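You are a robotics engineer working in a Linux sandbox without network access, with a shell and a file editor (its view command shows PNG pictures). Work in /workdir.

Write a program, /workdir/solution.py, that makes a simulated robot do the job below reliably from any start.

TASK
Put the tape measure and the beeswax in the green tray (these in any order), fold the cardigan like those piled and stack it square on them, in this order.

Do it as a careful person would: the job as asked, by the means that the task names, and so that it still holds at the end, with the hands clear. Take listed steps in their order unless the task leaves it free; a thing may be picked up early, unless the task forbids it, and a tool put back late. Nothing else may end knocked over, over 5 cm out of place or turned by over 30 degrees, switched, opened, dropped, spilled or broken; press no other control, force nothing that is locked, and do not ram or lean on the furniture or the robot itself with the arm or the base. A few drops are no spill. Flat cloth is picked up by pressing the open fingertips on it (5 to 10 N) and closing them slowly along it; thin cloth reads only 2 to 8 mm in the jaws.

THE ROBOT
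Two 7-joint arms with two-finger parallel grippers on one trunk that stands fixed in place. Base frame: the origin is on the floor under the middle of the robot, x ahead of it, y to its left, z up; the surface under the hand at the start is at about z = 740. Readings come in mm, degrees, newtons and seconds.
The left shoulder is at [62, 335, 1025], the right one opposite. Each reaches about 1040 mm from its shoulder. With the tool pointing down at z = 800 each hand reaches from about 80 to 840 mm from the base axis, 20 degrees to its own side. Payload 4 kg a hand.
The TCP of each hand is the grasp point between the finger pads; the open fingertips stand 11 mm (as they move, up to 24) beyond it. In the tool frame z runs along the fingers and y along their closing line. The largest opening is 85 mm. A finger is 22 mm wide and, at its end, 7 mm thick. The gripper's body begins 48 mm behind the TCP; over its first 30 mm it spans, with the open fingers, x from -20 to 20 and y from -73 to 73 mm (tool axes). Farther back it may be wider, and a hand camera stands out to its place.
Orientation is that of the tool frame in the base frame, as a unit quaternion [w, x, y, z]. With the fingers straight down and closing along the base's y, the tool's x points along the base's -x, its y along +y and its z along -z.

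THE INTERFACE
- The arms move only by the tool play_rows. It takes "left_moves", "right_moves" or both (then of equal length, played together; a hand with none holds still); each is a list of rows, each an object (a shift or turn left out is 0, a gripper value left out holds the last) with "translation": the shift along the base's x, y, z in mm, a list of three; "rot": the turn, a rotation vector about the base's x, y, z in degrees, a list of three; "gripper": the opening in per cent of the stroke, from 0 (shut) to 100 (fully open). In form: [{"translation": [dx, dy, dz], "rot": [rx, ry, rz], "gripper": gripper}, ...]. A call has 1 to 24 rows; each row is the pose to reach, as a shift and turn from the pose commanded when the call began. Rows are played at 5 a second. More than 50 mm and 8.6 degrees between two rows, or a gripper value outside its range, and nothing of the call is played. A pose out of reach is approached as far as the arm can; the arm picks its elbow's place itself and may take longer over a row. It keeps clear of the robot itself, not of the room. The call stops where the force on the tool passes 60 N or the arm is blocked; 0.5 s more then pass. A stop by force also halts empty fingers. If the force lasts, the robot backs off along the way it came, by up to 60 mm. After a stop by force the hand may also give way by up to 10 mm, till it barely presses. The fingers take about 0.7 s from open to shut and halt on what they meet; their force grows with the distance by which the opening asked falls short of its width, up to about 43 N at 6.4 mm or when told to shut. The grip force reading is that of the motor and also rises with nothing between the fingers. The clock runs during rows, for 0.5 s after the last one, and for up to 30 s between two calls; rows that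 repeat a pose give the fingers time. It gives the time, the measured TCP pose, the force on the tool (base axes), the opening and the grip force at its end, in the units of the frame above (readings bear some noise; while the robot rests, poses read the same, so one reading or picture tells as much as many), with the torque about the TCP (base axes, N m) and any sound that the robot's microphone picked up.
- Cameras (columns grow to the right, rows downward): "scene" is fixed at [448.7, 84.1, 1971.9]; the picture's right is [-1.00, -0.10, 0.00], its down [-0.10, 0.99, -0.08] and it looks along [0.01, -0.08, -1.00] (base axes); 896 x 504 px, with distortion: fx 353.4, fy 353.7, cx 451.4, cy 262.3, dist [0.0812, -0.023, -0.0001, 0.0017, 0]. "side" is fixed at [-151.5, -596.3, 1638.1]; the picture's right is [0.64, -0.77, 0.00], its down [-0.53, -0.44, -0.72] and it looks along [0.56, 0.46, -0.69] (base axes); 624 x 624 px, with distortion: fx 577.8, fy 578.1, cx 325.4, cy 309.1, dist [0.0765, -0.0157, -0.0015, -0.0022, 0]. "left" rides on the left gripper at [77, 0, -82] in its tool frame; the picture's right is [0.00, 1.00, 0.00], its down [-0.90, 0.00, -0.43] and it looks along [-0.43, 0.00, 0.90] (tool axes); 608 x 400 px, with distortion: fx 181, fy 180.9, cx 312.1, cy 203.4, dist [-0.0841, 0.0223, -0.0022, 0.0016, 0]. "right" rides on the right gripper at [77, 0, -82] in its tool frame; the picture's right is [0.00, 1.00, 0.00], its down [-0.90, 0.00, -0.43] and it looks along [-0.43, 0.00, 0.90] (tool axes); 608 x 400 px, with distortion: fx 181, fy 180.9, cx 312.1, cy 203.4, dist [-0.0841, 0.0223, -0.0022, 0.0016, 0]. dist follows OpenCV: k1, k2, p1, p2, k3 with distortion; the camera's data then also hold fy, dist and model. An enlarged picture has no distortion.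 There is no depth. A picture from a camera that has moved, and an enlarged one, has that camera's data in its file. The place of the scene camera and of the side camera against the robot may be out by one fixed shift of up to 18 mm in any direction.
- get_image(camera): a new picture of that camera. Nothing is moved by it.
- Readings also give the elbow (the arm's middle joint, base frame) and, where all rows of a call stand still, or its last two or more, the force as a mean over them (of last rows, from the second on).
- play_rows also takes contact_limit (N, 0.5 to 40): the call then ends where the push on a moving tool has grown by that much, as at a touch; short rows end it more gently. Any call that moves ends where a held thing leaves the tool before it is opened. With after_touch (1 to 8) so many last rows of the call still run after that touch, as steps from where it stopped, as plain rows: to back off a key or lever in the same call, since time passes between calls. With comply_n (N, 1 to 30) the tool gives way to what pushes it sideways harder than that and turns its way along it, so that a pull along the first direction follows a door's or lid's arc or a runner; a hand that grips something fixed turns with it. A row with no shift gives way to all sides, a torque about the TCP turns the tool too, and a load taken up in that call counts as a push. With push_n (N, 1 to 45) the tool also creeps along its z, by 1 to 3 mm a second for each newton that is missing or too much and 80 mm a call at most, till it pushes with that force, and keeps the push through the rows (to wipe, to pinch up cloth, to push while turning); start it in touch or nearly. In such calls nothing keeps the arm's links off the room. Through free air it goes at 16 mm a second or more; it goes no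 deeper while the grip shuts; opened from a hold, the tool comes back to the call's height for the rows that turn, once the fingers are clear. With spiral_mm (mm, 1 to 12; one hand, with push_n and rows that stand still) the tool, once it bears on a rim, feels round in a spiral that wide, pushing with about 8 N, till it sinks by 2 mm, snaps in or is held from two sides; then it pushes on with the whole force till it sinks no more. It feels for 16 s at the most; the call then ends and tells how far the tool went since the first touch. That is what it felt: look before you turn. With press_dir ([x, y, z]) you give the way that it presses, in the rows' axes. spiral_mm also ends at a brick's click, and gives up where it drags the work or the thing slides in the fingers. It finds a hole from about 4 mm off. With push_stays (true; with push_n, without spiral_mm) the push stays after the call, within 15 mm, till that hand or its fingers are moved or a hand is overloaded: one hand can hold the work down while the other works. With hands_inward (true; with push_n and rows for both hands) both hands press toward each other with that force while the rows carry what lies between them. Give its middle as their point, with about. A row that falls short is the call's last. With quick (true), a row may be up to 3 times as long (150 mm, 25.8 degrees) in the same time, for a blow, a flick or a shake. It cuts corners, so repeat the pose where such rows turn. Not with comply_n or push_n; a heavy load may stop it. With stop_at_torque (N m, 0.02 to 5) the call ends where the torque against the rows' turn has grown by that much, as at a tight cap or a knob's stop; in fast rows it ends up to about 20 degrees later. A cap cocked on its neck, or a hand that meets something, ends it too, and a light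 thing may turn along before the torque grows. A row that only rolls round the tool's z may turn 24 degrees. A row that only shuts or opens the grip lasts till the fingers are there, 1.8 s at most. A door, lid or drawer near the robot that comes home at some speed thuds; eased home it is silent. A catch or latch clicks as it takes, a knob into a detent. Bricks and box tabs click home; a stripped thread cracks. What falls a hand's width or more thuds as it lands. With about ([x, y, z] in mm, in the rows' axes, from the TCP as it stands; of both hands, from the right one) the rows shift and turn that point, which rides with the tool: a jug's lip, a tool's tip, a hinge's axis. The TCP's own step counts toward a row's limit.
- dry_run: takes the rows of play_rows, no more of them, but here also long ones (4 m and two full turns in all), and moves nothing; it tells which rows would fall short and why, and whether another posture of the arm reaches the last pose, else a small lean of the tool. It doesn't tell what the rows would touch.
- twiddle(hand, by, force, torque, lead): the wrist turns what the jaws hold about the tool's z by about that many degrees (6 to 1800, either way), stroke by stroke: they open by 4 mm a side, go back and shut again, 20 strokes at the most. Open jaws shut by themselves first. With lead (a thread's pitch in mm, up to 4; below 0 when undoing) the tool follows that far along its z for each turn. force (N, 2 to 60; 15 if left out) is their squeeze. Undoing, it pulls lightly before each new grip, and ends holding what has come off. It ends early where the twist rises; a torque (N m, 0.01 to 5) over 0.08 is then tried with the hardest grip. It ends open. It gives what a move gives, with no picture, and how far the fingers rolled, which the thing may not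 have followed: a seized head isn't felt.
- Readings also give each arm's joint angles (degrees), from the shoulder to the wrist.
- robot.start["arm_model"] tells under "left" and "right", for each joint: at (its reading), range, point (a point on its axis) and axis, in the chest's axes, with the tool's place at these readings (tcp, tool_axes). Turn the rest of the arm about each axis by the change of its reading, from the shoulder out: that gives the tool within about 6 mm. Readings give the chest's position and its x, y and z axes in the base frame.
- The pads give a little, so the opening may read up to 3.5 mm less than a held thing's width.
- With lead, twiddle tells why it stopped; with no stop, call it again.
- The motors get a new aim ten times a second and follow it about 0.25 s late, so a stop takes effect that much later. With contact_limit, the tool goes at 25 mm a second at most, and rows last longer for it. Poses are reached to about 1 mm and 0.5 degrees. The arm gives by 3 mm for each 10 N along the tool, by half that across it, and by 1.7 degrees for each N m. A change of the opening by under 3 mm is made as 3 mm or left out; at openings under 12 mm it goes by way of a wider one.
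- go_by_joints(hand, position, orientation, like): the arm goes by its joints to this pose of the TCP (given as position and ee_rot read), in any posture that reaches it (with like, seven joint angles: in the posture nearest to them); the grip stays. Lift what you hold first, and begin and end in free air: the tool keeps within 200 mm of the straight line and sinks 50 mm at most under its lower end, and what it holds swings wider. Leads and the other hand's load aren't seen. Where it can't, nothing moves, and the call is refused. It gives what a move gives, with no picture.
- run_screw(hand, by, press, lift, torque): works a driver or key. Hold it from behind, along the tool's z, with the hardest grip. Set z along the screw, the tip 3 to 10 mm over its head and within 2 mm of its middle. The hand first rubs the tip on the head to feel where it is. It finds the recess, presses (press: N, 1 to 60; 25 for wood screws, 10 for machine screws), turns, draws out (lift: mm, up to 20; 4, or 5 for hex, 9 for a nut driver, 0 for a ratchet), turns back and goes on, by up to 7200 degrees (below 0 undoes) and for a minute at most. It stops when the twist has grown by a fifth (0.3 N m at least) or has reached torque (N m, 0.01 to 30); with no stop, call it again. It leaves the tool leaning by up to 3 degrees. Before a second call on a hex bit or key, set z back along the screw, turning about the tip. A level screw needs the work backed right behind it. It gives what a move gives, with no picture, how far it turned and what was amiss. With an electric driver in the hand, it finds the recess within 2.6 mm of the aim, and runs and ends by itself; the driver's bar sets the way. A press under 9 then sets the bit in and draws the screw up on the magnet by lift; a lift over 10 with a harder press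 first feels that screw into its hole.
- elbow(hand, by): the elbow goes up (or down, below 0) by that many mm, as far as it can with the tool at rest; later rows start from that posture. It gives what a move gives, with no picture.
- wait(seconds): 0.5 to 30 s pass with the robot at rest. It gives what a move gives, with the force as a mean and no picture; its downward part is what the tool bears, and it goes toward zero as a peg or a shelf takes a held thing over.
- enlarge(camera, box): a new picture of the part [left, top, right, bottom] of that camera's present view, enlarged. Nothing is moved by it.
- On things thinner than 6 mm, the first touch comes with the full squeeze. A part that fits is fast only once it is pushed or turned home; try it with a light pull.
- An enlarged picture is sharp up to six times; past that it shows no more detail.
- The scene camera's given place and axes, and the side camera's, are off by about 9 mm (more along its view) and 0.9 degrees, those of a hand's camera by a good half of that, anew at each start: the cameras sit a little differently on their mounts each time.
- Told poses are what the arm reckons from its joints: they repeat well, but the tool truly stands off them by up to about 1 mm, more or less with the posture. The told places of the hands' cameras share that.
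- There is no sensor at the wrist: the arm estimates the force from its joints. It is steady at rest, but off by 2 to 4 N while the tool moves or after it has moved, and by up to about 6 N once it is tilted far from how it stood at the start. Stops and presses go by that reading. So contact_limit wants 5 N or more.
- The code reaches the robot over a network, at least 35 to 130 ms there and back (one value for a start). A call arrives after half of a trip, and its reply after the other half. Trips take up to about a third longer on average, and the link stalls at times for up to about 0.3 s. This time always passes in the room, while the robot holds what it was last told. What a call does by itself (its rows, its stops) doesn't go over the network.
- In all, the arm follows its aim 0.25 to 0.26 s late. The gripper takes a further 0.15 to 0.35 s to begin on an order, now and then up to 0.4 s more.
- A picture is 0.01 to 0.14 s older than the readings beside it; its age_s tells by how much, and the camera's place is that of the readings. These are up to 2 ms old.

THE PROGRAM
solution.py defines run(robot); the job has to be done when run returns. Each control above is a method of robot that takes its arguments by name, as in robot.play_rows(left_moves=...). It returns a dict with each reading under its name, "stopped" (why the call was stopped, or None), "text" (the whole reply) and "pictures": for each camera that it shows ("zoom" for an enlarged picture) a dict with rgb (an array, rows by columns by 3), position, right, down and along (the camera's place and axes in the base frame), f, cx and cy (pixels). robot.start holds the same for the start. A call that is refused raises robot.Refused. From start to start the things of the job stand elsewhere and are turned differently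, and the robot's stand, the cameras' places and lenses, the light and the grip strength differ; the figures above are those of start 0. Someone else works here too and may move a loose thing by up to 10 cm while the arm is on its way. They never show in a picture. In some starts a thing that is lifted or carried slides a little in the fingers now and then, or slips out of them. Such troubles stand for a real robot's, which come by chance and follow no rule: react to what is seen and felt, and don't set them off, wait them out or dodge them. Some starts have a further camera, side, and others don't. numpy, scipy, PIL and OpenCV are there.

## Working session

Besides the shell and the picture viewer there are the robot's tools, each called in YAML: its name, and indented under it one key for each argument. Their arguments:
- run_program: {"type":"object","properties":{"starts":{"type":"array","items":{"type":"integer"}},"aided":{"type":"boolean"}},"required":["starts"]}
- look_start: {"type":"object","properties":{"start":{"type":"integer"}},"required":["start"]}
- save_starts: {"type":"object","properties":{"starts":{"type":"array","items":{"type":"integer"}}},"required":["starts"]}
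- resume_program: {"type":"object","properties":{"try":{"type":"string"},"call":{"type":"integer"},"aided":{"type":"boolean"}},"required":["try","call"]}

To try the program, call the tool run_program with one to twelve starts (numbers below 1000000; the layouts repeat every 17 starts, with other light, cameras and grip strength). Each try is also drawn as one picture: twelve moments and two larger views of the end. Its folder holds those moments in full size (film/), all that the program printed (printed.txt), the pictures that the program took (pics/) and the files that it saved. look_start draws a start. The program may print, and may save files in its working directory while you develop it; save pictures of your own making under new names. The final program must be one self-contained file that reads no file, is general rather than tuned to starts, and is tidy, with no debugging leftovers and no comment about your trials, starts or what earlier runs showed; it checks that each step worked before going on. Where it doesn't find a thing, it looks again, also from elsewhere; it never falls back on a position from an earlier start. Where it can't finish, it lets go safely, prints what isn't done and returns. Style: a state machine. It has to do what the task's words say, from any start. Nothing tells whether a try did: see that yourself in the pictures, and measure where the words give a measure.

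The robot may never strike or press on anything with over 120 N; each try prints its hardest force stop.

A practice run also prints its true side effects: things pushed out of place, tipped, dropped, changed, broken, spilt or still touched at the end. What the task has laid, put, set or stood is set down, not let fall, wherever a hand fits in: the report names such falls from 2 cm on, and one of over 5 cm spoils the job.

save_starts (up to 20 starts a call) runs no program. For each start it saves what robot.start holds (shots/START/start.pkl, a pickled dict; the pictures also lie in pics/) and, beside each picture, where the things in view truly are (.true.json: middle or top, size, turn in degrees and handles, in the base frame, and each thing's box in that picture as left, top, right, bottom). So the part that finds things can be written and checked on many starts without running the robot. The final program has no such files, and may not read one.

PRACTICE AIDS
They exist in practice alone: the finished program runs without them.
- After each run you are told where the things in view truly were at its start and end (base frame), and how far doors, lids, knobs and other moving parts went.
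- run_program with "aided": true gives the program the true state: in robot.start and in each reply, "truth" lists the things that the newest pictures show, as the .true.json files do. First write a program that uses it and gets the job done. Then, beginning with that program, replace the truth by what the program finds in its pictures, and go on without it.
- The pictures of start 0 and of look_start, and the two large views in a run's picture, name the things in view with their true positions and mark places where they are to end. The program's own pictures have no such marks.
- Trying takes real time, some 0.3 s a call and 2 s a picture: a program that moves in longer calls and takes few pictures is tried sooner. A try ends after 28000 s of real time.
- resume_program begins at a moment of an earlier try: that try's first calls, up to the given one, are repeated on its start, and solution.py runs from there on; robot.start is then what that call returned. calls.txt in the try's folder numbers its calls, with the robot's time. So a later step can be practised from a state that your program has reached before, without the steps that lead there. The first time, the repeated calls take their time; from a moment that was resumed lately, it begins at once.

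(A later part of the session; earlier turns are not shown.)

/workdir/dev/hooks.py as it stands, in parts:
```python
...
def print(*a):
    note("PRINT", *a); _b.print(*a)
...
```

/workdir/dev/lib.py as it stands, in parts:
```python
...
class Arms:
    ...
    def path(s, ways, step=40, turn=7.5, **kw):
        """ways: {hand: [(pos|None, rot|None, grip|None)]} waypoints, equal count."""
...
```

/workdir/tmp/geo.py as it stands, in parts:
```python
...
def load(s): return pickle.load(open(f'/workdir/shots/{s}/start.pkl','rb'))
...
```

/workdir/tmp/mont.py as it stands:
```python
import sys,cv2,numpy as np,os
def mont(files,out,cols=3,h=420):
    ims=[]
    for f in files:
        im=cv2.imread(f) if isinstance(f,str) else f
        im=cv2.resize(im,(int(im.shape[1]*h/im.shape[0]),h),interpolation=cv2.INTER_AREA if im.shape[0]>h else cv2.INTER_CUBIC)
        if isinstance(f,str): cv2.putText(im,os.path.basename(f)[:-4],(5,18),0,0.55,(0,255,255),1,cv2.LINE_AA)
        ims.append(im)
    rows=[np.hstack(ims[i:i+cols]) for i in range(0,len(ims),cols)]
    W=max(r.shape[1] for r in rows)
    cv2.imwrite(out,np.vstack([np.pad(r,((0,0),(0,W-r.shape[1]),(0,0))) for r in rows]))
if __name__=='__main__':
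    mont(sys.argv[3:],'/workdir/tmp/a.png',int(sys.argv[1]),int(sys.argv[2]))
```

```bash
cd /workdir; cat dev/hooks.py; echo ------; cat dev/probe.py; echo -----; cat dev/snap.py; echo -----; cat tmp/vw.py; echo -----; cat tmp/end.py; ls runs | tail -20; nproc
```

```text
# ================================================================ development hooks
import time as _time, pickle as _pickle, functools as _ft, builtins as _b, traceback as _tb, base64 as _b64
np.set_printoptions(precision=1, suppress=True, linewidth=200)
_log = open("log.txt", "w"); _t0 = _time.time(); _J = {"n": 0, "calls": 0, "views": []}
def note(*a):
    _log.write(" ".join(("%.1f" % x if isinstance(x, float) else str(x)) for x in a) + "\n"); _log.flush()
def print(*a):
    note("PRINT", *a); _b.print(*a)
def _draw(v):
    im = np.clip(v.rgb[:, :, ::-1] * (190 / np.percentile(v.rgb[v.seen], 85)), 0, 255).astype(np.uint8).copy(); im[~v.seen] //= 2
    return im
_shoot = Eyes.shoot
def _shoot2(self, hand, place, z, radius=300):
    v = _shoot(self, hand, place, z, radius)
    _J["n"] += 1; name = "v%02d_%s" % (_J["n"], _J.get("state", ""))
    note("  view", name, hand, np.array(place, float), z)
    _pickle.dump(dict(pic={k: x for k, x in v.camera.picture.items()}, opening=v.camera.opening, mount=self.mounts[hand], z=z, place=np.array(place, float), radius=radius, edge=self.edge), open(name + ".pkl", "wb"))
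    return v
Eyes.shoot = _shoot2
_play = Arms._play
def _play2(self, rows, **o):
    try:
        return _play(self, rows, **o)
    finally:
        L = self.reading
        note("    play t=%.1f n=%d" % (L["t"], len(next(iter(rows.values())))), *o.items(), L["stopped"] or "", *["| %s %s miss %.0f F%s w%.1f gf%.0f" % (h[0], self.tip(h).round(), np.linalg.norm(self.tip(h) - rows[h][-1].tip), np.round(L[h + "_wrist_force"]), L[h + "_gripper_width"], L[h + "_grip_force"]) for h in rows])
        if not L["stopped"] and "push_n" not in o and any(np.linalg.norm(self.tip(h) - rows[h][-1].tip) > 12 for h in rows):
            note("      TEXT", [l for l in L["text"].split("\n") if "joint" in l or "elbow" in l or not l.startswith(("left_", "right_", "chest", "t:"))])
Arms._play = _play2
class _Count:
    def __init__(s, r): s._r = r
    def __getattr__(s, k):
        f = getattr(s._r, k)
        if k in ("start", "Refused"): return f
        def g(**kw):
            _J["calls"] += 1; return f(**kw)
        return g
def _flat(x):
    if isinstance(x, Frame): return ("F", x.origin.tolist(), float(x.heading))
    if isinstance(x, np.ndarray): return ("A", x.tolist())
    if isinstance(x, np.floating): return float(x)
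    return x
def _unflat(x):
    if isinstance(x, tuple) and x[0] == "F": return Frame(x[1], x[2])
    if isinstance(x, tuple) and x[0] == "A": return np.array(x[1])
    return x
def _wrap(name):
    f = getattr(Job, name)
    @_ft.wraps(f)
    def g(self):
        _J["state"] = name
        mem = {k: _flat(v) for k, v in self.__dict__.items() if k not in ("robot", "arms", "eyes", "loose", "tries")}
        mem["_mounts"] = {h: m.tolist() for h, m in self.eyes.mounts.items()}; mem["_edge"] = float(self.eyes.edge)
        open("states.txt", "a").write(repr((_J["calls"], name, mem)) + "\n")
        note("STATE", name, "call", _J["calls"], "t", self.arms.reading["t"], "real %.0f" % (_time.time() - _t0))
        if name in STOP_AT: return None
        r = f(self)
        if name == "survey": note("  mounts", self.eyes.mounts, "edge", self.eyes.edge, "middle", self.middle, "pile", self.pile)
        if name == "put_away": note("  tray", self.tray.origin, self.tray.heading)
        return r
    setattr(Job, name, g)
for _n in STATES:
    if hasattr(Job, _n): _wrap(_n)
def _zoom(robot, cam, P, half):
    c = robot.start["pictures"].get(cam) or robot.get_image(camera=cam)["pictures"][cam]
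    d = np.array(P, float) - c["position"]; z = d @ c["along"]
    u, v = c["cx"] + c["f"] * (d @ c["right"]) / z, c["cy"] + c["f"] * (d @ c["down"]) / z
    k = c["f"] * half / z; H, W = c["rgb"].shape[:2]
    return robot.enlarge(camera=cam, box=[int(max(0, u - k)), int(max(0, v - k)), int(min(W, u + k)), int(min(H, v + k))])
def _finish(job, robot):
    if not job.folded: return
    P = at(job.frame.origin, 805)
    job.arms.move({"left": [Way(at(P, 900) + [-230, 20, 0], leaning(X, 50) * upright(180))]})
    r = robot.get_image(camera="left")
    for t in r.get("truth", []):
        if "cardigan" in t["name"]: note("TRUTH", t)
    _pickle.dump(r["pictures"]["left"], open("end_left.pkl", "wb"))
    job.arms.stand_by()
    r = _zoom(robot, "side", P, 150); cv2.imwrite("end_side.png", r["pictures"]["zoom"]["rgb"][:, :, ::-1])
def run(robot):
    job = Job(_Count(robot)); _J["job"] = job
    state = "survey"
    if RESUME:
        _J["calls"], state, mem = RESUME
        job.eyes.mounts = {h: np.array(m) for h, m in mem.pop("_mounts").items()}; job.eyes.edge = mem.pop("_edge")
        if state != "put_away": job.loose = []
        for k, v in mem.items(): setattr(job, k, _unflat(v))
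    try:
        job.work(getattr(job, state))
    except Exception:
        note(_tb.format_exc()); raise
    try: _finish(job, robot)
    except Exception: note(_tb.format_exc())
    note("END call", _J["calls"], "t", job.arms.reading["t"], "real %.0f" % (_time.time() - _t0))
------

_grip = Arms.grip
def _grip2(self, openings):
    if _J.get("state") == "fold_sides" and len(openings) == 1 and self.gripping(next(iter(openings))):
        job = _J["job"]; _J["state"] = "held"
        job.eyes.shoot(next(iter(openings)), job.frame.point(180, 0), CLOTH, 240); _J["state"] = "fold_sides"
    _grip(self, openings)
Arms.grip = _grip2
_go = Hold.go
def _go2(self, frame, stations, step=30):
    _go(self, frame, stations, step)
    if _J.get("state") == "stack" and stations[-1][1] == 220:
        job = _J["job"]; _J["state"] = "hang"
        job.eyes.shoot("left", job.frame.origin, CLOTH, 240); _J["state"] = "stack"
Hold.go = _go2
_fold_over = fold_over
def fold_over(arms, hand, place, target, *a):
    f = _J["job"].frame; note("  FOLD", hand, np.array(f.local(place)), np.array(f.local(target)), "frame", f.origin)
    _fold_over(arms, hand, place, target, *a)
_outline = Job.outline
def _outline2(self, hand, aside):
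    u, v = _outline(self, hand, aside)
    note("  EDGES L", *[int(v[abs(u - t) < 5].max(initial=0)) for t in range(30, 340, 50)], "R", *[int(-v[abs(u - t) < 5].min(initial=0)) for t in range(30, 340, 50)], "len %.0f %.0f" % (u.min(), u.max()))
    return u, v
Job.outline = _outline2
-----

_go = Hold.go
def _go2(self, frame, stations, step=30):
    try: _go(self, frame, stations, step)
    finally:
        r = self.arms.robot; cam = "side" if "side" in r.start["pictures"] else "scene"
        c = r.start["pictures"].get(cam)
        if c is not None:
            d = self.station[:3] - [0, 0, 0.3 * (self.station[2] - TABLE)] - c["position"]; z = d @ c["along"]
            u, v = c["cx"] + c["f"] * (d @ c["right"]) / z, c["cy"] + c["f"] * (d @ c["down"]) / z
            k = c["f"] * 260 / z; H, W = c["rgb"].shape[:2]
            r.enlarge(camera=cam, box=[int(max(0, u - k)), int(max(0, v - k)), int(min(W, u + k)), int(min(H, v + k))])
Hold.go = _go2
-----
"""vw.py out cols h TRY:n,n,n ... : draws saved views"""
import sys,glob,pickle; sys.path.insert(0,'/workdir/tmp')
from mont import mont
for f in sorted(glob.glob('/workdir/src/*.py')): exec(open(f).read())
np.set_printoptions(precision=1,suppress=True,linewidth=200)
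def getview(t,n,z=None,radius=None,cell=1.5,place=None):
    f=glob.glob(f'/workdir/runs/{t}/v{int(n):02d}_*.pkl')[0]; d=pickle.load(open(f,'rb'))
    v=View(Camera(d['pic'],d['opening'],d['mount']),z or d['z'],d['place'] if place is None else place,radius or d['radius'],d['edge'],cell); v.name=f.split('/')[-2]+' '+f.split('/')[-1][:-4]
    return v
def draw(v,marks=(),lines=True):
    im=np.clip(v.rgb[:,:,::-1]*(200/np.percentile(v.rgb[v.seen],85)),0,255).astype(np.uint8).copy(); im[~v.seen]//=2
    if lines:
      for n,c in (('grey',(255,0,0)),('orange',(0,0,255)),('yellow',(255,0,255)),('green',(255,255,0))):
        for b in v.blobs(n): cv2.drawContours(im,cv2.findContours(b.astype(np.uint8),cv2.RETR_LIST,cv2.CHAIN_APPROX_NONE)[0],-1,c,1)
      for p in list(v.buttons())+list(marks):
        i,j=(np.array(p)[:2]-v.grid[0,0])/v.cell; cv2.circle(im,(int(j+.5),int(i+.5)),6,(0,0,255),1)
    im=np.ascontiguousarray(im[::-1,::-1]); x1,y1=v.grid[-1,-1]; x0,y0=v.grid[0,0]
    for x in range(int(np.ceil(x0/50))*50,int(x1),50):
        r=int((x1-x)/v.cell)
        if x%100==0: cv2.putText(im,str(x),(2,r+4),0,0.35,(0,255,255),1,cv2.LINE_AA)
        for y in range(int(np.ceil(y0/50))*50,int(y1),50): cv2.circle(im,(int((y1-y)/v.cell),r),1,(0,0,255),-1)
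    for y in range(int(np.ceil(y0/100))*100,int(y1),100): cv2.putText(im,str(y),(int((y1-y)/v.cell)-12,im.shape[0]-4),0,0.35,(0,255,255),1,cv2.LINE_AA)
    cv2.putText(im,v.name,(30,12),0,0.4,(0,0,255),1,cv2.LINE_AA)
    return im
if __name__=='__main__':
    o=dict(a.split('=') for a in sys.argv[1:] if '=' in a); ims=[]
    for a in sys.argv[1:]:
        if '=' in a: continue
        t,ns=a.split(':')
        if not ns[0].isdigit() and ns[0]!='-': ns=[f.split('/')[-1][1:3] for f in sorted(glob.glob(f'/workdir/runs/{t}/v*_{ns}*.pkl'))]
        else: ns=ns.split(',')
        for n in ns:
            if int(n)<0: n=sorted(glob.glob(f'/workdir/runs/{t}/v*.pkl'))[int(n)].split('/')[-1][1:3]
            r=float(o['r']) if 'r' in o else None; h=int(o.get('h',400))
            v=getview(t+'/.',n,float(o['z']) if 'z' in o else None,r) if 0 else None
            d=pickle.load(open(glob.glob(f'/workdir/runs/{t}/v{int(n):02d}_*.pkl')[0],'rb')); rr=r or d['radius']
            v=View(Camera(d['pic'],d['opening'],d['mount']),float(o.get('z',d['z'])),d['place'],rr,d['edge'],2*rr/h); v.name=f'{t} {n}'
            ims.append(draw(v,lines=o.get('lines','1')=='1'))
    mont(ims,'/workdir/tmp/a.png',int(o.get('c',4)),int(o.get('h',400)))
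-----
"""end.py TRY... : final views"""
exec(open('/workdir/tmp/vw.py').read().split("if __name__")[0])
import os
ims=[]; H=300
for t in sys.argv[1:]:
  for d in sorted(glob.glob(f'/workdir/runs/{t}*')):
    t=d.split('/')[-1]
    def one(pat,k,r,z=None):
        fs=sorted(glob.glob(f'{d}/v*_{pat}.pkl'))
        if not fs: return np.zeros((H,H,3),np.uint8)
        v=getview(t+'/',fs[max(-len(fs),min(k,len(fs)-1))].split('/')[-1][1:3],z,r,2*r/H); v.name=t; return draw(v,lines=False)
    ims+=[one('fold_sides',0,240),one('fold_in_half',0,210),one('stack',3,140) if len(glob.glob(f'{d}/v*_check_stack.pkl'))==0 else one('[0-9]*',0,1) if 0 else one('stack',3,140),one('check_stack',0,140,812)]
    if os.path.exists(d+'/end_side.png'):
        p=pickle.load(open(d+'/end_left.pkl','rb'))['rgb'][:,:,::-1]
        ims+=[cv2.resize(cv2.imread(d+'/end_side.png'),(H,H),interpolation=cv2.INTER_AREA),cv2.resize(np.ascontiguousarray(p[30:230,212:412]),(H,H))]
    else: ims+=[np.zeros((H,H,3),np.uint8)]*2
mont(ims,'/workdir/tmp/b.png',6,H)
010_start4
011_start4
012_start4
013_start4
015_start14
015_start2
016_start14
016_start2
017_start2
017_start4
018_start10
018_start11
018_start2
018_start6
019_start10
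019_start2
020_start10
020_start2
020_start6
020_start9
2
```

```bash
cd /workdir; python3 tmp/end.py 020; cat runs/020_start10/log.txt | grep -v "view" | cut -c1-220 | tail -70
```

```text
  EDGES L 75 81 83 87 92 99 107 R 122 143 145 146 148 150 152 len 0 368
  FOLD left [315.  107.5] [315.   64.5] frame [ 407.5 -169.3    0. ]
    play t=154.6 n=13  | l [723. -62. 748.] miss 1 F[ 1. -1. -0.] w34.3 gf1
    play t=157.2 n=10 ('push_n', 7.5)  | l [726. -76. 747.] miss 3 F[-0.  1.  8.] w2.1 gf33
    play t=159.0 n=6  | l [ 722. -106.  751.] miss 5 F[ 0. -2.  7.] w2.1 gf33
    play t=160.6 n=1  | l [ 722. -105.  753.] miss 2 F[ 1. -0.  4.] w25.2 gf0
    play t=162.0 n=3  | l [ 671. -115.  819.] miss 4 F[ 1. -0.  0.] w24.8 gf0
STATE fold_sides call 104 t 162.0 real 504
    play t=164.8 n=11  | l [ 587.  -62. 1000.] miss 1 F[ 2. -0.  0.] w24.8 gf0
  EDGES L 75 81 83 86 86 80 87 R 124 145 146 148 149 150 150 len 0 368
STATE fold_sides call 106 t 164.8 real 509
    play t=167.3 n=6  | r [ 587. -276. 1000.] miss 1 F[-0.  0. -1.] w20.6 gf0 | l [450. 150. 959.] miss 1 F[1. 0. 1.] w24.8 gf0
  EDGES L 77 83 85 86 88 82 88 R 123 174 197 198 197 195 193 len -2 368
  FOLD right [ 338.5 -171.5] [ 65. -40.] frame [ 407.5 -169.3    0. ]
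    play t=169.7 n=8  | r [ 746. -341.  747.] miss 1 F[ 0. -0.  0.] w33.9 gf0
    play t=172.3 n=10 ('push_n', 7.999714318534834)  | r [ 735. -341.  744.] miss 4 F[2. 0. 7.] w2.4 gf33
    play t=175.4 n=12  | r [ 469. -209.  750.] miss 7 F[-0.  1.  1.] w2.4 gf33
    play t=176.9 n=1  | r [ 469. -209.  749.] miss 0 F[-1. -0.  0.] w25.2 gf0
    play t=178.2 n=3  | r [ 410. -205.  819.] miss 0 F[-1.  0.  2.] w25.5 gf0
STATE fold_sides call 114 t 178.2 real 700
    play t=180.5 n=8  | r [ 588. -276. 1001.] miss 1 F[0. 1. 0.] w25.5 gf0
  EDGES L 77 83 85 86 86 83 86 R 120 171 194 132 131 129 123 len 0 368
  FOLD right [ 112. -171.] [104.   3.] frame [ 407.5 -169.3    0. ]
    play t=183.9 n=13  | r [ 519. -341.  747.] miss 1 F[ 0.  1. -0.] w42.3 gf0
    play t=186.6 n=10 ('push_n', 7.5)  | r [ 521. -325.  745.] miss 3 F[-1. -3.  8.] w2.4 gf28
    play t=189.0 n=9  | r [ 510. -164.  753.] miss 4 F[ 0. -1.  2.] w2.4 gf28
    play t=190.6 n=1  | r [ 510. -165.  753.] miss 1 F[ 0. -1.  3.] w25.2 gf0
    play t=191.8 n=3  | r [ 459. -155.  823.] miss 1 F[-0.  0. -0.] w25.2 gf0
STATE fold_sides call 122 t 191.8 real 835
    play t=194.8 n=11  | r [ 588. -277. 1000.] miss 1 F[-1. -0. -0.] w25.2 gf0
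  EDGES L 80 86 86 88 88 83 86 R 81 87 91 93 100 114 123 len 0 368
  FOLD right [ 315. -124.] [315. -48.] frame [ 407.5 -169.3    0. ]
    play t=198.2 n=13  | r [ 723. -293.  749.] miss 1 F[-0. -0.  1.] w34.3 gf0
    play t=200.8 n=10 ('push_n', 8.3009599760006)  | r [ 725. -280.  744.] miss 5 F[-1. -2.  8.] w2.4 gf33
    play t=202.9 n=7  | r [ 721. -215.  751.] miss 6 F[-2.  0.  1.] w2.4 gf33
    play t=204.4 n=1  | r [ 721. -215.  750.] miss 1 F[-2.  0.  0.] w25.2 gf0
    play t=205.8 n=3  | r [ 671. -205.  821.] miss 0 F[-1.  1.  0.] w25.2 gf0
STATE fold_sides call 130 t 205.8 real 913
    play t=209.0 n=12  | r [ 587. -276. 1000.] miss 1 F[ 0.  1. -2.] w25.2 gf0
  EDGES L 80 86 86 88 88 83 88 R 81 87 91 93 87 84 76 len 0 368
STATE fold_in_half call 132 t 209.0 real 919
    play t=210.2 n=2  | r [ 588. -227. 1000.] miss 1 F[-0. -0.  1.] w25.2 gf0
  EDGES L 79 85 85 87 87 81 87 R 82 88 92 95 88 85 77 len 0 368
    play t=212.9 n=9  | l [431. -97. 752.] miss 1 F[ 1. -0.  2.] w42.0 gf0 | r [ 431. -244.  752.] miss 1 F[ 0. -1. -1.] w42.3 gf0
    play t=215.6 n=10 ('push_n', 8.911276691503726)  | l [ 446. -108.  749.] miss 5 F[-1.  1. 10.] w2.8 gf29 | r [ 447. -235.  748.] miss 4 F[-3. -3.  9.] w2.8 gf31
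    play t=216.6 n=1  | l [ 426. -106.  756.] miss 5 F[2. 1. 1.] w2.8 gf29 | r [ 425. -234.  755.] miss 5 F[ 2. -1.  0.] w2.4 gf31
    play t=220.2 n=15  | l [ 478. -104.  891.] miss 1 F[ 2. -1.  1.] w2.8 gf29 | r [ 479. -239.  891.] miss 1 F[ 0. -2. -3.] w2.4 gf31
    play t=223.0 n=9  | l [ 585. -102.  758.] miss 1 F[ 0. -1.  2.] w2.8 gf29 | r [ 585. -239.  758.] miss 0 F[ 0. -1. -2.] w2.4 gf30
    play t=224.4 n=1  | l [ 585. -102.  758.] miss 1 F[ 2. -1.  2.] w20.6 gf0 | r [ 585. -239.  758.] miss 0 F[ 0. -1. -3.] w21.7 gf0
    play t=225.8 n=3  | l [615. -67. 835.] miss 1 F[ 1. -1.  2.] w20.6 gf0 | r [ 615. -275.  836.] miss 2 F[ 1. -1. -2.] w21.7 gf0
STATE stack call 142 t 225.8 real 1098
    play t=228.0 n=8  | l [624. 244. 980.] miss 1 F[ 1. -1.  1.] w20.6 gf0
    play t=229.5 n=3  | l [526. 243. 950.] miss 1 F[2. 0. 1.] w20.6 gf0
    play t=230.9 n=3  | l [640. 242. 949.] miss 1 F[1. 0. 1.] w20.6 gf0
    play t=233.5 n=9  | l [ 534. -113.  941.] miss 1 F[1. 0. 1.] w20.6 gf0 | r [ 450. -511.  960.] miss 1 F[-0.  0. -0.] w21.7 gf0
    play t=236.5 n=10  | l [ 602. -101.  752.] miss 1 F[ 2. -0.  1.] w55.6 gf0 | r [ 599. -228.  752.] miss 1 F[ 1. -1. -0.] w56.3 gf0
    play t=239.1 n=10 ('push_n', 8.441065828211403)  | l [ 582. -110.  752.] miss 5 F[ 3. -0.  8.] w6.3 gf13 | r [ 579. -221.  753.] miss 4 F[ 2. -1.  8.] w4.5 gf33
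    play t=241.7 n=10  | l [ 487. -105.  953.] miss 8 F[ 1. -1.  0.] w4.9 gf32 | r [ 486. -224.  955.] miss 7 F[ 2. -0. -1.] w4.5 gf33
    play t=245.7 n=12  | l [560. 241. 958.] miss 1 F[ 2.  0. -0.] w4.9 gf33 | r [561. 123. 957.] miss 1 F[-1. -0. -1.] w4.5 gf32
    play t=248.7 n=12  | l [689. 240. 805.] miss 4 F[-2. -1.  8.] w5.2 gf33 | r [688. 124. 805.] miss 5 F[-4. -1.  5.] w4.5 gf33
    play t=250.6 n=6  | l [712. 246. 801.] miss 4 F[ 1. -2.  2.] w56.7 gf0 | r [711. 118. 801.] miss 4 F[-1. -1.  1.] w56.3 gf1
    play t=252.6 n=3  | l [713. 281. 900.] miss 1 F[ 2. -1.  1.] w56.3 gf0 | r [712.  84. 900.] miss 2 F[ 0. -1.  0.] w56.3 gf0
STATE check_stack call 158 t 252.6 real 1437
    play t=255.0 n=8  | l [637. 240. 980.] miss 1 F[1. 0. 0.] w56.3 gf0 | r [ 450. -157.  960.] miss 1 F[-1.  1. -1.] w56.3 gf0
    play t=258.1 n=8  | l [ 459.  -76. 1001.] miss 2 F[1. 0. 0.] w56.7 gf0 | r [ 451. -473.  961.] miss 2 F[-0. -1. -2.] w56.3 gf0
    play t=262.0 n=14  | l [407. 204. 900.] miss 1 F[ 2. -0. -1.] w56.7 gf0
TRUTH {'name': 'grey cardigan', 'centre': [621.0, 183.0, 808.0], 'corners': [[561.0, 278.0, 814.0], [561.0, 92.0, 810.0], [709.0, 100.0, 798.0], [713.0, 264.0, 802.0]], 'top_z': 837.0, 'own_corners': [[611.0, 221.0, 811.
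TRUTH {'name': 'folded cardigan', 'centre': [640.0, 184.0, 778.0], 'size': [184.0, 183.0, 26.0], 'yaw': -89.0, 'tilt': 0, 'foot_top_z': [766.0, 791.0]}
TRUTH {'name': 'folded cardigan', 'centre': [646.0, 192.0, 753.0], 'size': [184.0, 183.0, 26.0], 'yaw': -91.0, 'tilt': 0, 'foot_top_z': [739.0, 767.0]}
END call 165 t 275.1 real 1465
```

View /workdir/tmp/b.png

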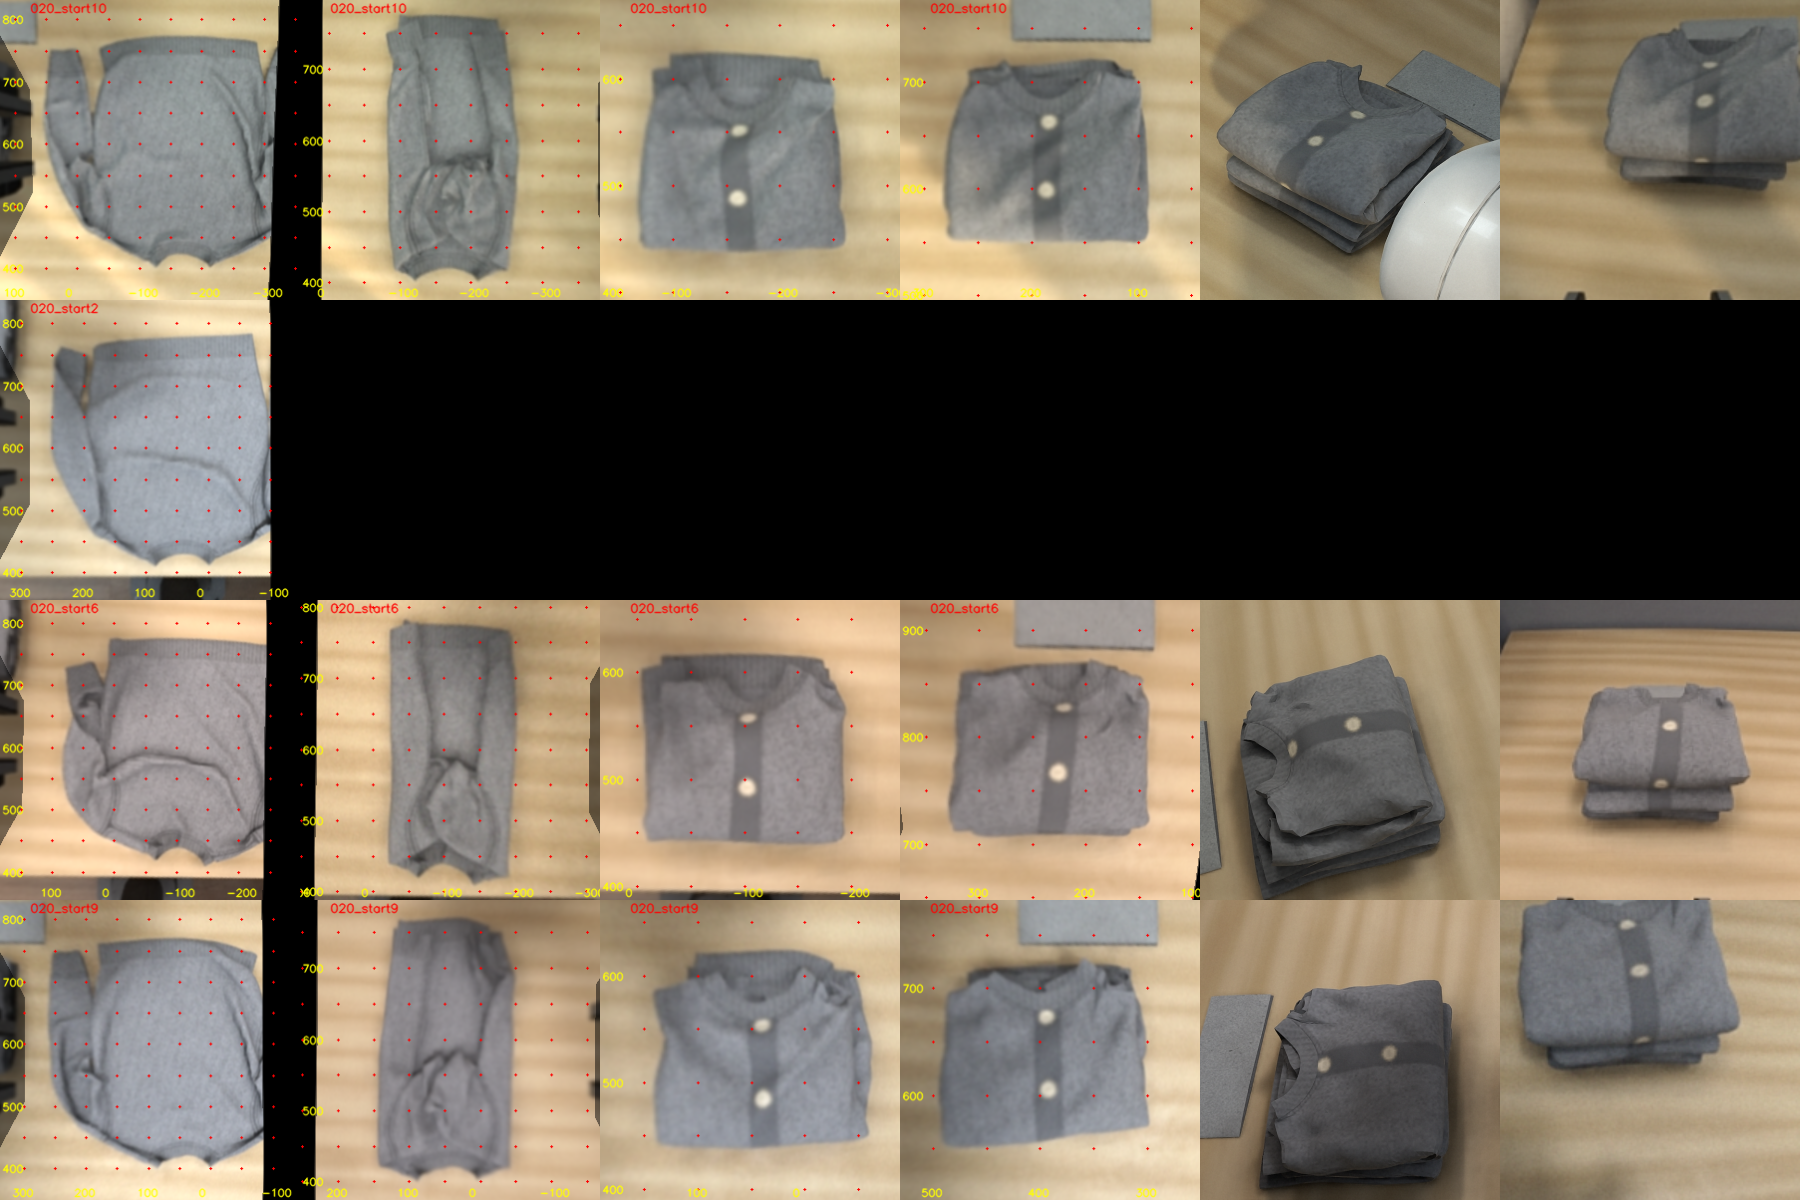

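View /workdir/start0/pics/000_side.png

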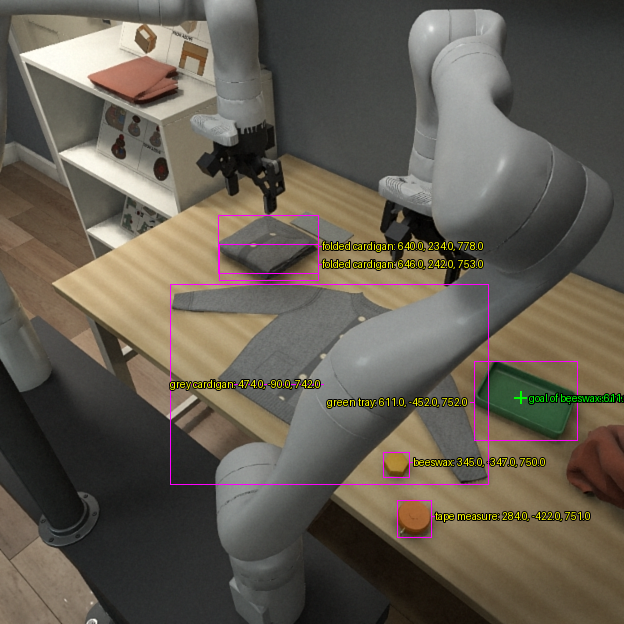

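```bash
cd /workdir; grep -h TRUTH runs/020_start*/log.txt; python3 - <<'E'
import json
d=json.load(open('/workdir/shots/0/pics/000_side.true.json')) if __import__('os').path.exists('/workdir/shots/0/pics/000_side.true.json') else None
import glob
print(glob.glob('/workdir/shots/0/*'), glob.glob('/workdir/shots/0/pics/*'))
for t in (d if isinstance(d,list) else d.get('things',d)): print(t)
E
```

```text
TRUTH {'name': 'grey cardigan', 'centre': [621.0, 183.0, 808.0], 'corners': [[561.0, 278.0, 814.0], [561.0, 92.0, 810.0], [709.0, 100.0, 798.0], [713.0, 264.0, 802.0]], 'top_z': 837.0, 'own_corners': [[611.0, 221.0, 811.0], [629.0, 170.0, 802.0], [677.0, 134.0, 800.0], [668.0, 248.0, 804.0]], 'lies_open': 0.23, 'neck': [683.0, 180.0, 797.0]}
TRUTH {'name': 'folded cardigan', 'centre': [640.0, 184.0, 778.0], 'size': [184.0, 183.0, 26.0], 'yaw': -89.0, 'tilt': 0, 'foot_top_z': [766.0, 791.0]}
TRUTH {'name': 'folded cardigan', 'centre': [646.0, 192.0, 753.0], 'size': [184.0, 183.0, 26.0], 'yaw': -91.0, 'tilt': 0, 'foot_top_z': [739.0, 767.0]}
TRUTH {'name': 'grey cardigan', 'centre': [779.0, 231.0, 810.0], 'corners': [[713.0, 321.0, 820.0], [718.0, 146.0, 815.0], [855.0, 149.0, 814.0], [863.0, 321.0, 803.0]], 'top_z': 843.0, 'own_corners': [[768.0, 257.0, 806.0], [802.0, 211.0, 824.0], [845.0, 202.0, 808.0], [815.0, 281.0, 803.0]], 'lies_open': 0.21, 'neck': [817.0, 226.0, 798.0]}
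TRUTH {'name': 'folded cardigan', 'centre': [790.0, 234.0, 778.0], 'size': [184.0, 183.0, 26.0], 'yaw': -89.0, 'tilt': 0, 'foot_top_z': [766.0, 791.0]}
TRUTH {'name': 'folded cardigan', 'centre': [796.0, 242.0, 753.0], 'size': [184.0, 183.0, 26.0], 'yaw': -91.0, 'tilt': 0, 'foot_top_z': [739.0, 767.0]}
TRUTH {'name': 'grey cardigan', 'centre': [628.0, 395.0, 807.0], 'corners': [[558.0, 489.0, 813.0], [571.0, 298.0, 807.0], [718.0, 316.0, 800.0], [699.0, 488.0, 807.0]], 'top_z': 830.0, 'own_corners': [[604.0, 417.0, 811.0], [652.0, 378.0, 817.0], [697.0, 370.0, 805.0], [683.0, 459.0, 801.0]], 'lies_open': 0.22, 'neck': [702.0, 399.0, 800.0]}
TRUTH {'name': 'folded cardigan', 'centre': [645.0, 391.0, 778.0], 'size': [184.0, 183.0, 26.0], 'yaw': -87.0, 'tilt': 0, 'foot_top_z': [766.0, 791.0]}
TRUTH {'name': 'folded cardigan', 'centre': [650.0, 399.0, 753.0], 'size': [184.0, 183.0, 26.0], 'yaw': -90.0, 'tilt': 0, 'foot_top_z': [739.0, 767.0]}
['/workdir/shots/0/start.pkl', '/workdir/shots/0/pics'] ['/workdir/shots/0/pics/000_scene.png', '/workdir/shots/0/pics/000_left.json', '/workdir/shots/0/pics/000_left.png', '/workdir/shots/0/pics/000_side.true.json', '/workdir/shots/0/pics/000_scene.json', '/workdir/shots/0/pics/000_scene.true.json', '/workdir/shots/0/pics/000_right.true.json', '/workdir/shots/0/pics/000_right.png', '/workdir/shots/0/pics/000_left.true.json', '/workdir/shots/0/pics/000_side.json', '/workdir/shots/0/pics/000_right.json', '/workdir/shots/0/pics/000_side.png']
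{'name': 'tape measure', 'centre': [284.0, -422.0, 751.0], 'size': [52.0, 52.0, 22.0], 'yaw': 179.0, 'tilt': 0, 'foot_top_z': [740.0, 761.0], 'box': [397, 500, 431, 537]}
{'name': 'green tray', 'top': [611.0, -452.0, 745.0], 'size': [98.0, 148.0], 'yaw': 8.0}
{'name': 'beeswax', 'centre': [345.0, -347.0, 750.0], 'size': [38.0, 44.0, 20.0], 'yaw': 96.0, 'tilt': 0, 'foot_top_z': [740.0, 760.0], 'box': [383, 452, 409, 477]}
{'name': 'grey cardigan', 'centre': [474.0, -90.0, 742.0], 'corners': [[357.0, 259.0, 742.0], [389.0, -448.0, 742.0], [570.0, -333.0, 741.0], [547.0, 160.0, 741.0]], 'top_z': 750.0, 'own_corners': [[357.0, 258.0, 746.0], [389.0, -447.0, 746.0], [623.0, -248.0, 741.0], [608.0, 80.0, 741.0]], 'lies_open': 1.0, 'neck': [657.0, -82.0, 742.0], 'box': [170, 284, 488, 484]}
{'name': 'folded cardigan', 'centre': [640.0, 234.0, 778.0], 'size': [184.0, 183.0, 26.0], 'yaw': -89.0, 'tilt': 0, 'foot_top_z': [766.0, 791.0], 'box': [218, 215, 318, 273]}
{'name': 'folded cardigan', 'centre': [646.0, 242.0, 753.0], 'size': [184.0, 183.0, 26.0], 'yaw': -91.0, 'tilt': 0, 'foot_top_z': [739.0, 767.0], 'box': [219, 244, 318, 280]}
{'name': 'green tray', 'centre': [611.0, -452.0, 752.0], 'size': [110.0, 160.0, 25.0], 'yaw': 8.0, 'tilt': 0, 'foot_top_z': [740.0, 765.0], 'box': [474, 361, 577, 440]}
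```

```bash
cd /workdir; python3 tmp/vw.py 020_start2:fold_sides 020_start2:held r=240 h=360 c=5 lines=0; grep -E "FOLD|EDGES|PRINT" runs/020_start2/log.txt
```

```text
  EDGES L 117 165 191 207 207 204 201 R 113 140 140 140 140 129 117 len -2 365
  FOLD left [331.8 179.4] [65. 40.] frame [417.3  42.7   0. ]
  EDGES L 117 164 189 153 153 147 140 R 113 145 143 143 143 128 117 len -2 366
  FOLD left [112. 168.] [104.   0.] frame [417.3  42.7   0. ]
  EDGES L 81 78 74 68 86 113 86 R 113 140 140 139 139 128 117 len -2 366
  FOLD left [315. 109.] [315.  63.] frame [417.3  42.7   0. ]
  EDGES L 81 77 74 69 87 104 77 R 113 140 140 139 140 128 117 len 0 366
  FOLD left [315.  104.5] [315.   67.5] frame [417.3  42.7   0. ]
  EDGES L 80 77 74 69 86 99 75 R 113 142 140 140 140 128 117 len 0 366
  FOLD left [315. 103.] [315.  69.] frame [417.3  42.7   0. ]
PRINT fold_sides: the pinch caught no cloth
  EDGES L 80 78 74 69 86 101 77 R 113 140 140 139 139 128 116 len 0 364
  FOLD left [315.  104.5] [315.   67.5] frame [417.3  42.7   0. ]
  EDGES L 81 78 74 69 84 101 74 R 115 139 139 139 139 126 116 len -2 363
  FOLD left [315. 103.] [315.  69.] frame [417.3  42.7   0. ]
  EDGES L 80 77 72 68 84 98 72 R 115 140 140 139 139 128 117 len 0 366
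  FOLD left [315. 100.] [315.  72.] frame [417.3  42.7   0. ]
  EDGES L 81 78 74 69 86 104 75 R 113 139 139 139 139 128 116 len 0 364
PRINT fold_sides: folding the left side keeps going wrong
  EDGES L 81 78 74 69 86 104 75 R 113 139 139 139 139 128 116 len 0 364
PRINT fold_sides: folding the left side keeps going wrong
  EDGES L 80 78 74 69 86 102 75 R 115 140 140 139 139 128 117 len 0 364
PRINT fold_sides: folding the left side keeps going wrong
PRINT Not done: the cardigan is not folded.
PRINT Not done: the cardigan is not stacked square on the pile.
```

View /workdir/tmp/a.png

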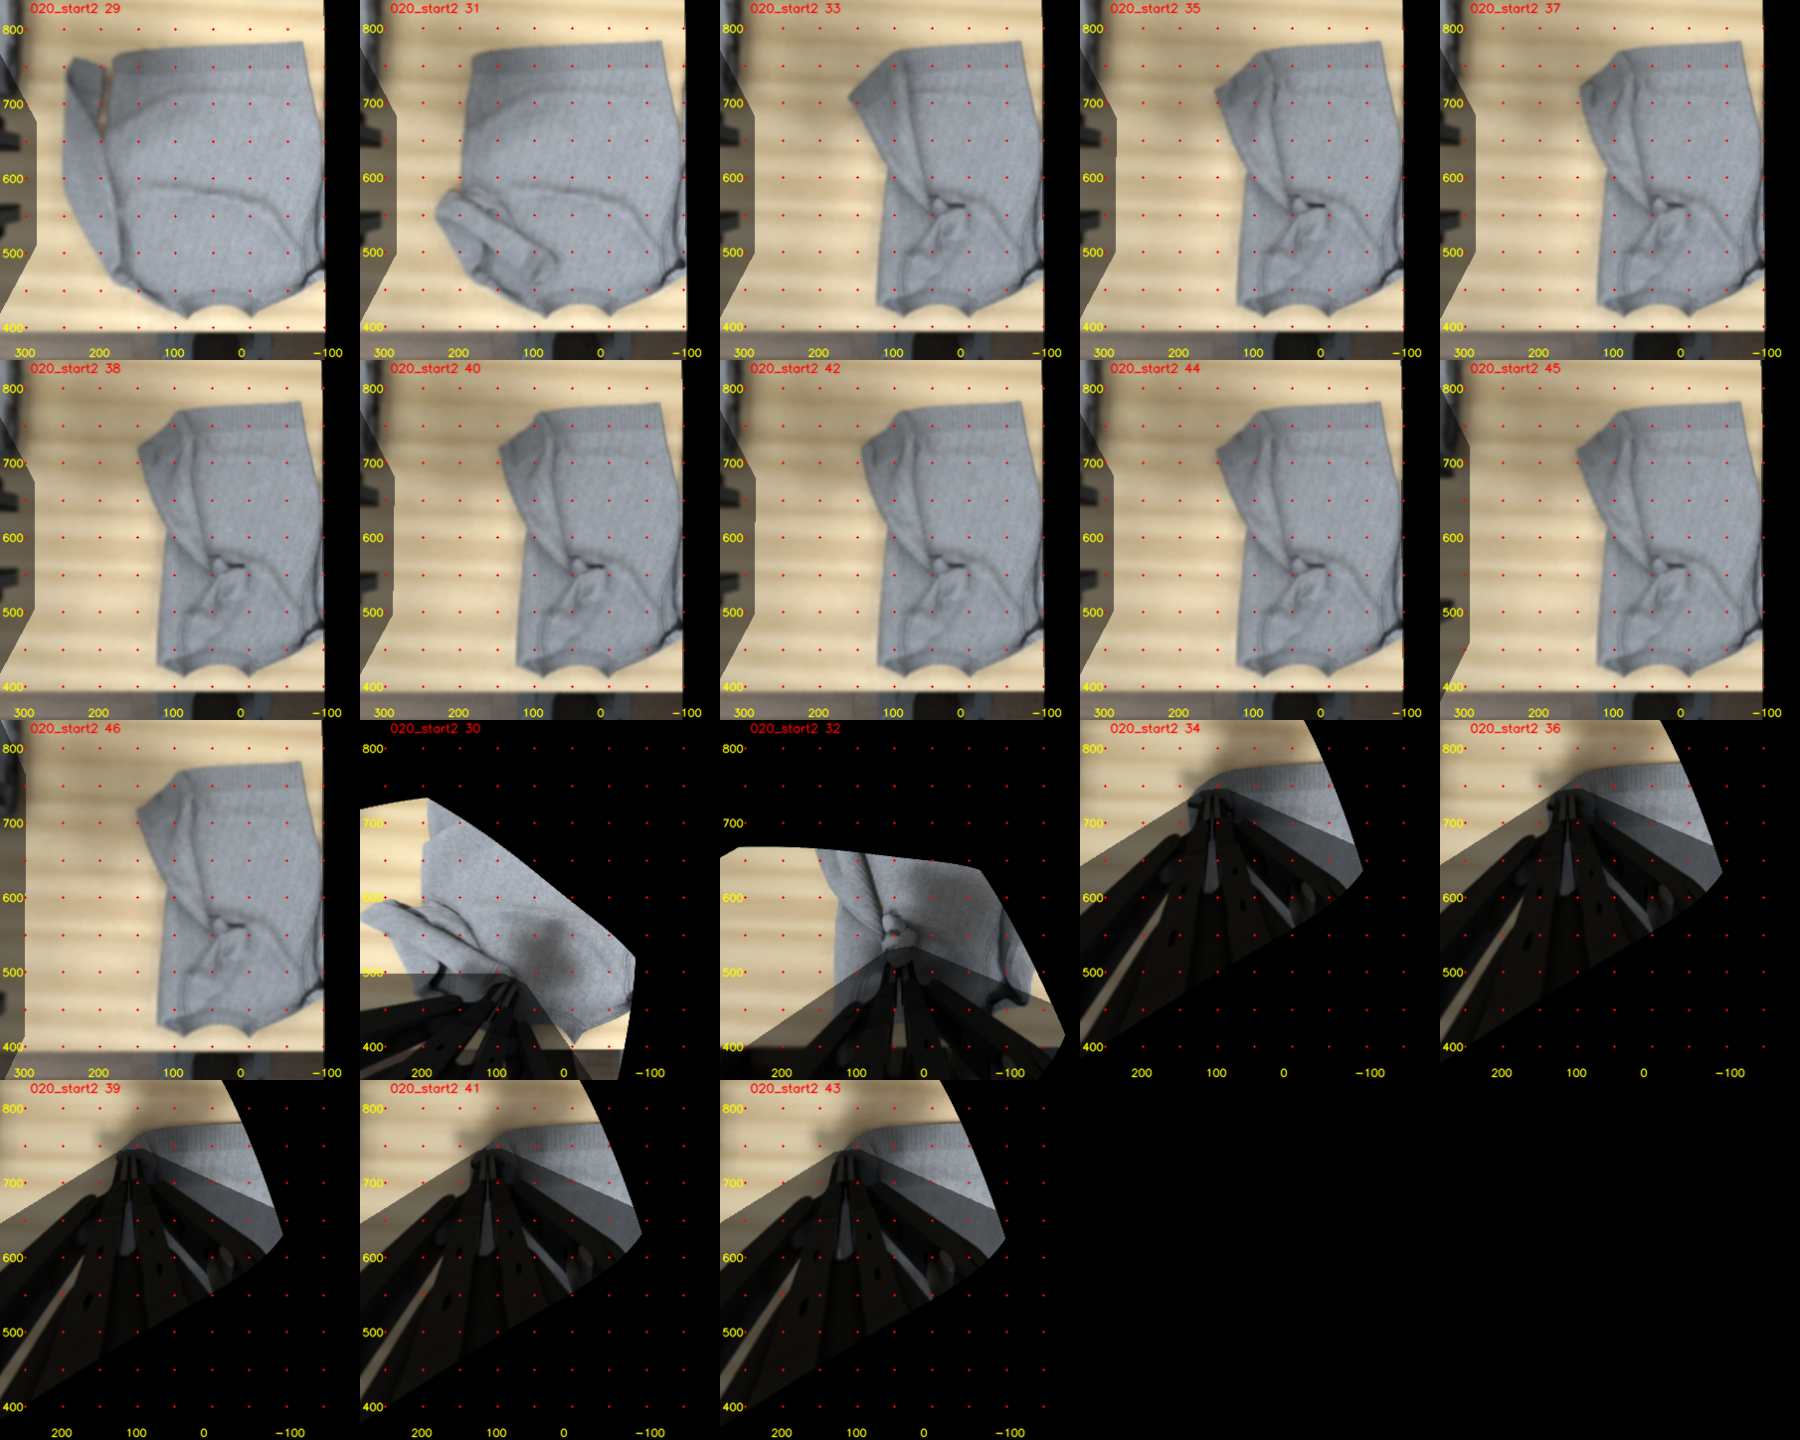

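```bash
cd /workdir; ls runs; for r in runs/00[5-9]* runs/01[0-3]*; do echo $r $(ls $r | tr '\n' ' ' | cut -c1-300); done
```

```text
002_start4
003_start1
003_start15
003_start4
004_start4
005_start1
005_start13
005_start15
005_start4
005_start7
006_start1
006_start13
006_start15
006_start4
007_start4
008_start4
009_start4
010_start4
011_start4
012_start4
013_start4
015_start14
015_start2
016_start14
016_start2
017_start2
017_start4
018_start10
018_start11
018_start2
018_start6
019_start10
019_start2
020_start10
020_start2
020_start6
020_start9
runs/005_start1 calls.txt film film.png pics printed.txt solution.py
runs/005_start13 calls.txt film film.png pics printed.txt solution.py
runs/005_start15 calls.txt film film.png pics printed.txt solution.py
runs/005_start4 calls.txt film film.png pics printed.txt solution.py
runs/005_start7 calls.txt film film.png pics printed.txt solution.py
runs/006_start1 calls.txt film film.png log.txt pics printed.txt solution.py
runs/006_start13 calls.txt film film.png log.txt pics printed.txt solution.py
runs/006_start15 calls.txt film film.png log.txt pics printed.txt solution.py
runs/006_start4 calls.txt film film.png log.txt pics printed.txt solution.py
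runs/007_start4 calls.txt film film.png log.txt pics printed.txt solution.py
runs/008_start4 calls.txt film film.png log.txt pics printed.txt solution.py
runs/009_start4 calls.txt film film.png log.txt pics printed.txt solution.py
runs/010_start4 calls.txt film film.png log.txt pics printed.txt solution.py
runs/011_start4 calls.txt film film.png log.txt pics printed.txt solution.py
runs/012_start4 calls.txt film film.png log.txt pics printed.txt solution.py
runs/013_start4 calls.txt film film.png log.txt pics printed.txt solution.py
```

```bash
cd /workdir; for r in runs/00[5-9]_start4 runs/01[0-3]*; do echo $r; ls $r/pics | tr '\n' ' ' | cut -c1-400; echo; done; for r in 006 007 008 009 010 011; do echo == $r; grep -n -i -E "cuff|sleeve|fold_over\(|fold\(" runs/${r}_start4/solution.py | cut -c1-200 | head -12; done
```

```text
runs/005_start4
000_left.json 000_left.png 000_right.json 000_right.png 000_scene.json 000_scene.png 000_side.json 000_side.png 011_left.json 011_left.png 018_left.json 018_left.png 021_left.json 021_left.png 028_right.json 028_right.png 031_right.json 031_right.png 034_side.json 034_side.png 

runs/006_start4
000_left.json 000_left.png 000_right.json 000_right.png 000_scene.json 000_scene.png 000_side.json 000_side.png 005_side.json 005_side.png 008_zoom.json 008_zoom.png 012_left.json 012_left.png 

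runs/007_start4
013_left.json 013_left.png 023_left.json 023_left.png 032_left.json 032_left.png 041_left.json 041_left.png 051_right.json 051_right.png 060_right.json 060_right.png 070_right.json 070_right.png 071_side.json 071_side.png 

runs/008_start4
014_left.json 014_left.png 059_right.json 059_right.png 070_left.json 070_left.png 077_side.json 077_side.png 078_zoom.json 078_zoom.png 079_right.json 079_right.png 081_side.json 081_side.png 082_zoom.json 082_zoom.png 085_side.json 085_side.png 086_zoom.json 086_zoom.png 088_side.json 088_side.png 089_zoom.json 089_zoom.png 093_left.json 093_left.png 095_side.json 095_side.png 096_zoom.json 096_

runs/009_start4
060_right.json 060_right.png 072_left.json 072_left.png 078_side.json 078_side.png 079_zoom.json 079_zoom.png 081_side.json 081_side.png 082_zoom.json 082_zoom.png 085_side.json 085_side.png 086_zoom.json 086_zoom.png 088_side.json 088_side.png 089_zoom.json 089_zoom.png 094_left.json 094_left.png 096_side.json 096_side.png 097_zoom.json 097_zoom.png 

runs/010_start4
073_left.json 073_left.png 082_side.json 082_side.png 083_zoom.json 083_zoom.png 085_side.json 085_side.png 086_zoom.json 086_zoom.png 088_side.json 088_side.png 089_zoom.json 089_zoom.png 094_left.json 094_left.png 096_side.json 096_side.png 097_zoom.json 097_zoom.png 

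runs/011_start4
074_left.json 074_left.png 082_side.json 082_side.png 083_zoom.json 083_zoom.png 085_side.json 085_side.png 086_zoom.json 086_zoom.png 088_side.json 088_side.png 089_zoom.json 089_zoom.png 094_left.json 094_left.png 096_side.json 096_side.png 097_zoom.json 097_zoom.png 

runs/012_start4
061_right.json 061_right.png 068_side.json 068_side.png 069_zoom.json 069_zoom.png 071_side.json 071_side.png 072_zoom.json 072_zoom.png 077_left.json 077_left.png 078_side.json 078_side.png 079_zoom.json 079_zoom.png 087_side.json 087_side.png 088_zoom.json 088_zoom.png 090_side.json 090_side.png 091_zoom.json 091_zoom.png 093_side.json 093_side.png 094_zoom.json 094_zoom.png 099_left.json 099_le

runs/013_start4
061_right.json 061_right.png 068_side.json 068_side.png 069_zoom.json 069_zoom.png 071_side.json 071_side.png 072_zoom.json 072_zoom.png 077_left.json 077_left.png 078_side.json 078_side.png 079_zoom.json 079_zoom.png 087_side.json 087_side.png 088_zoom.json 088_zoom.png 090_side.json 090_side.png 091_zoom.json 091_zoom.png 093_side.json 093_side.png 094_zoom.json 094_zoom.png 099_left.json 099_le

== 006
== 007
== 008
== 009
== 010
== 011
```

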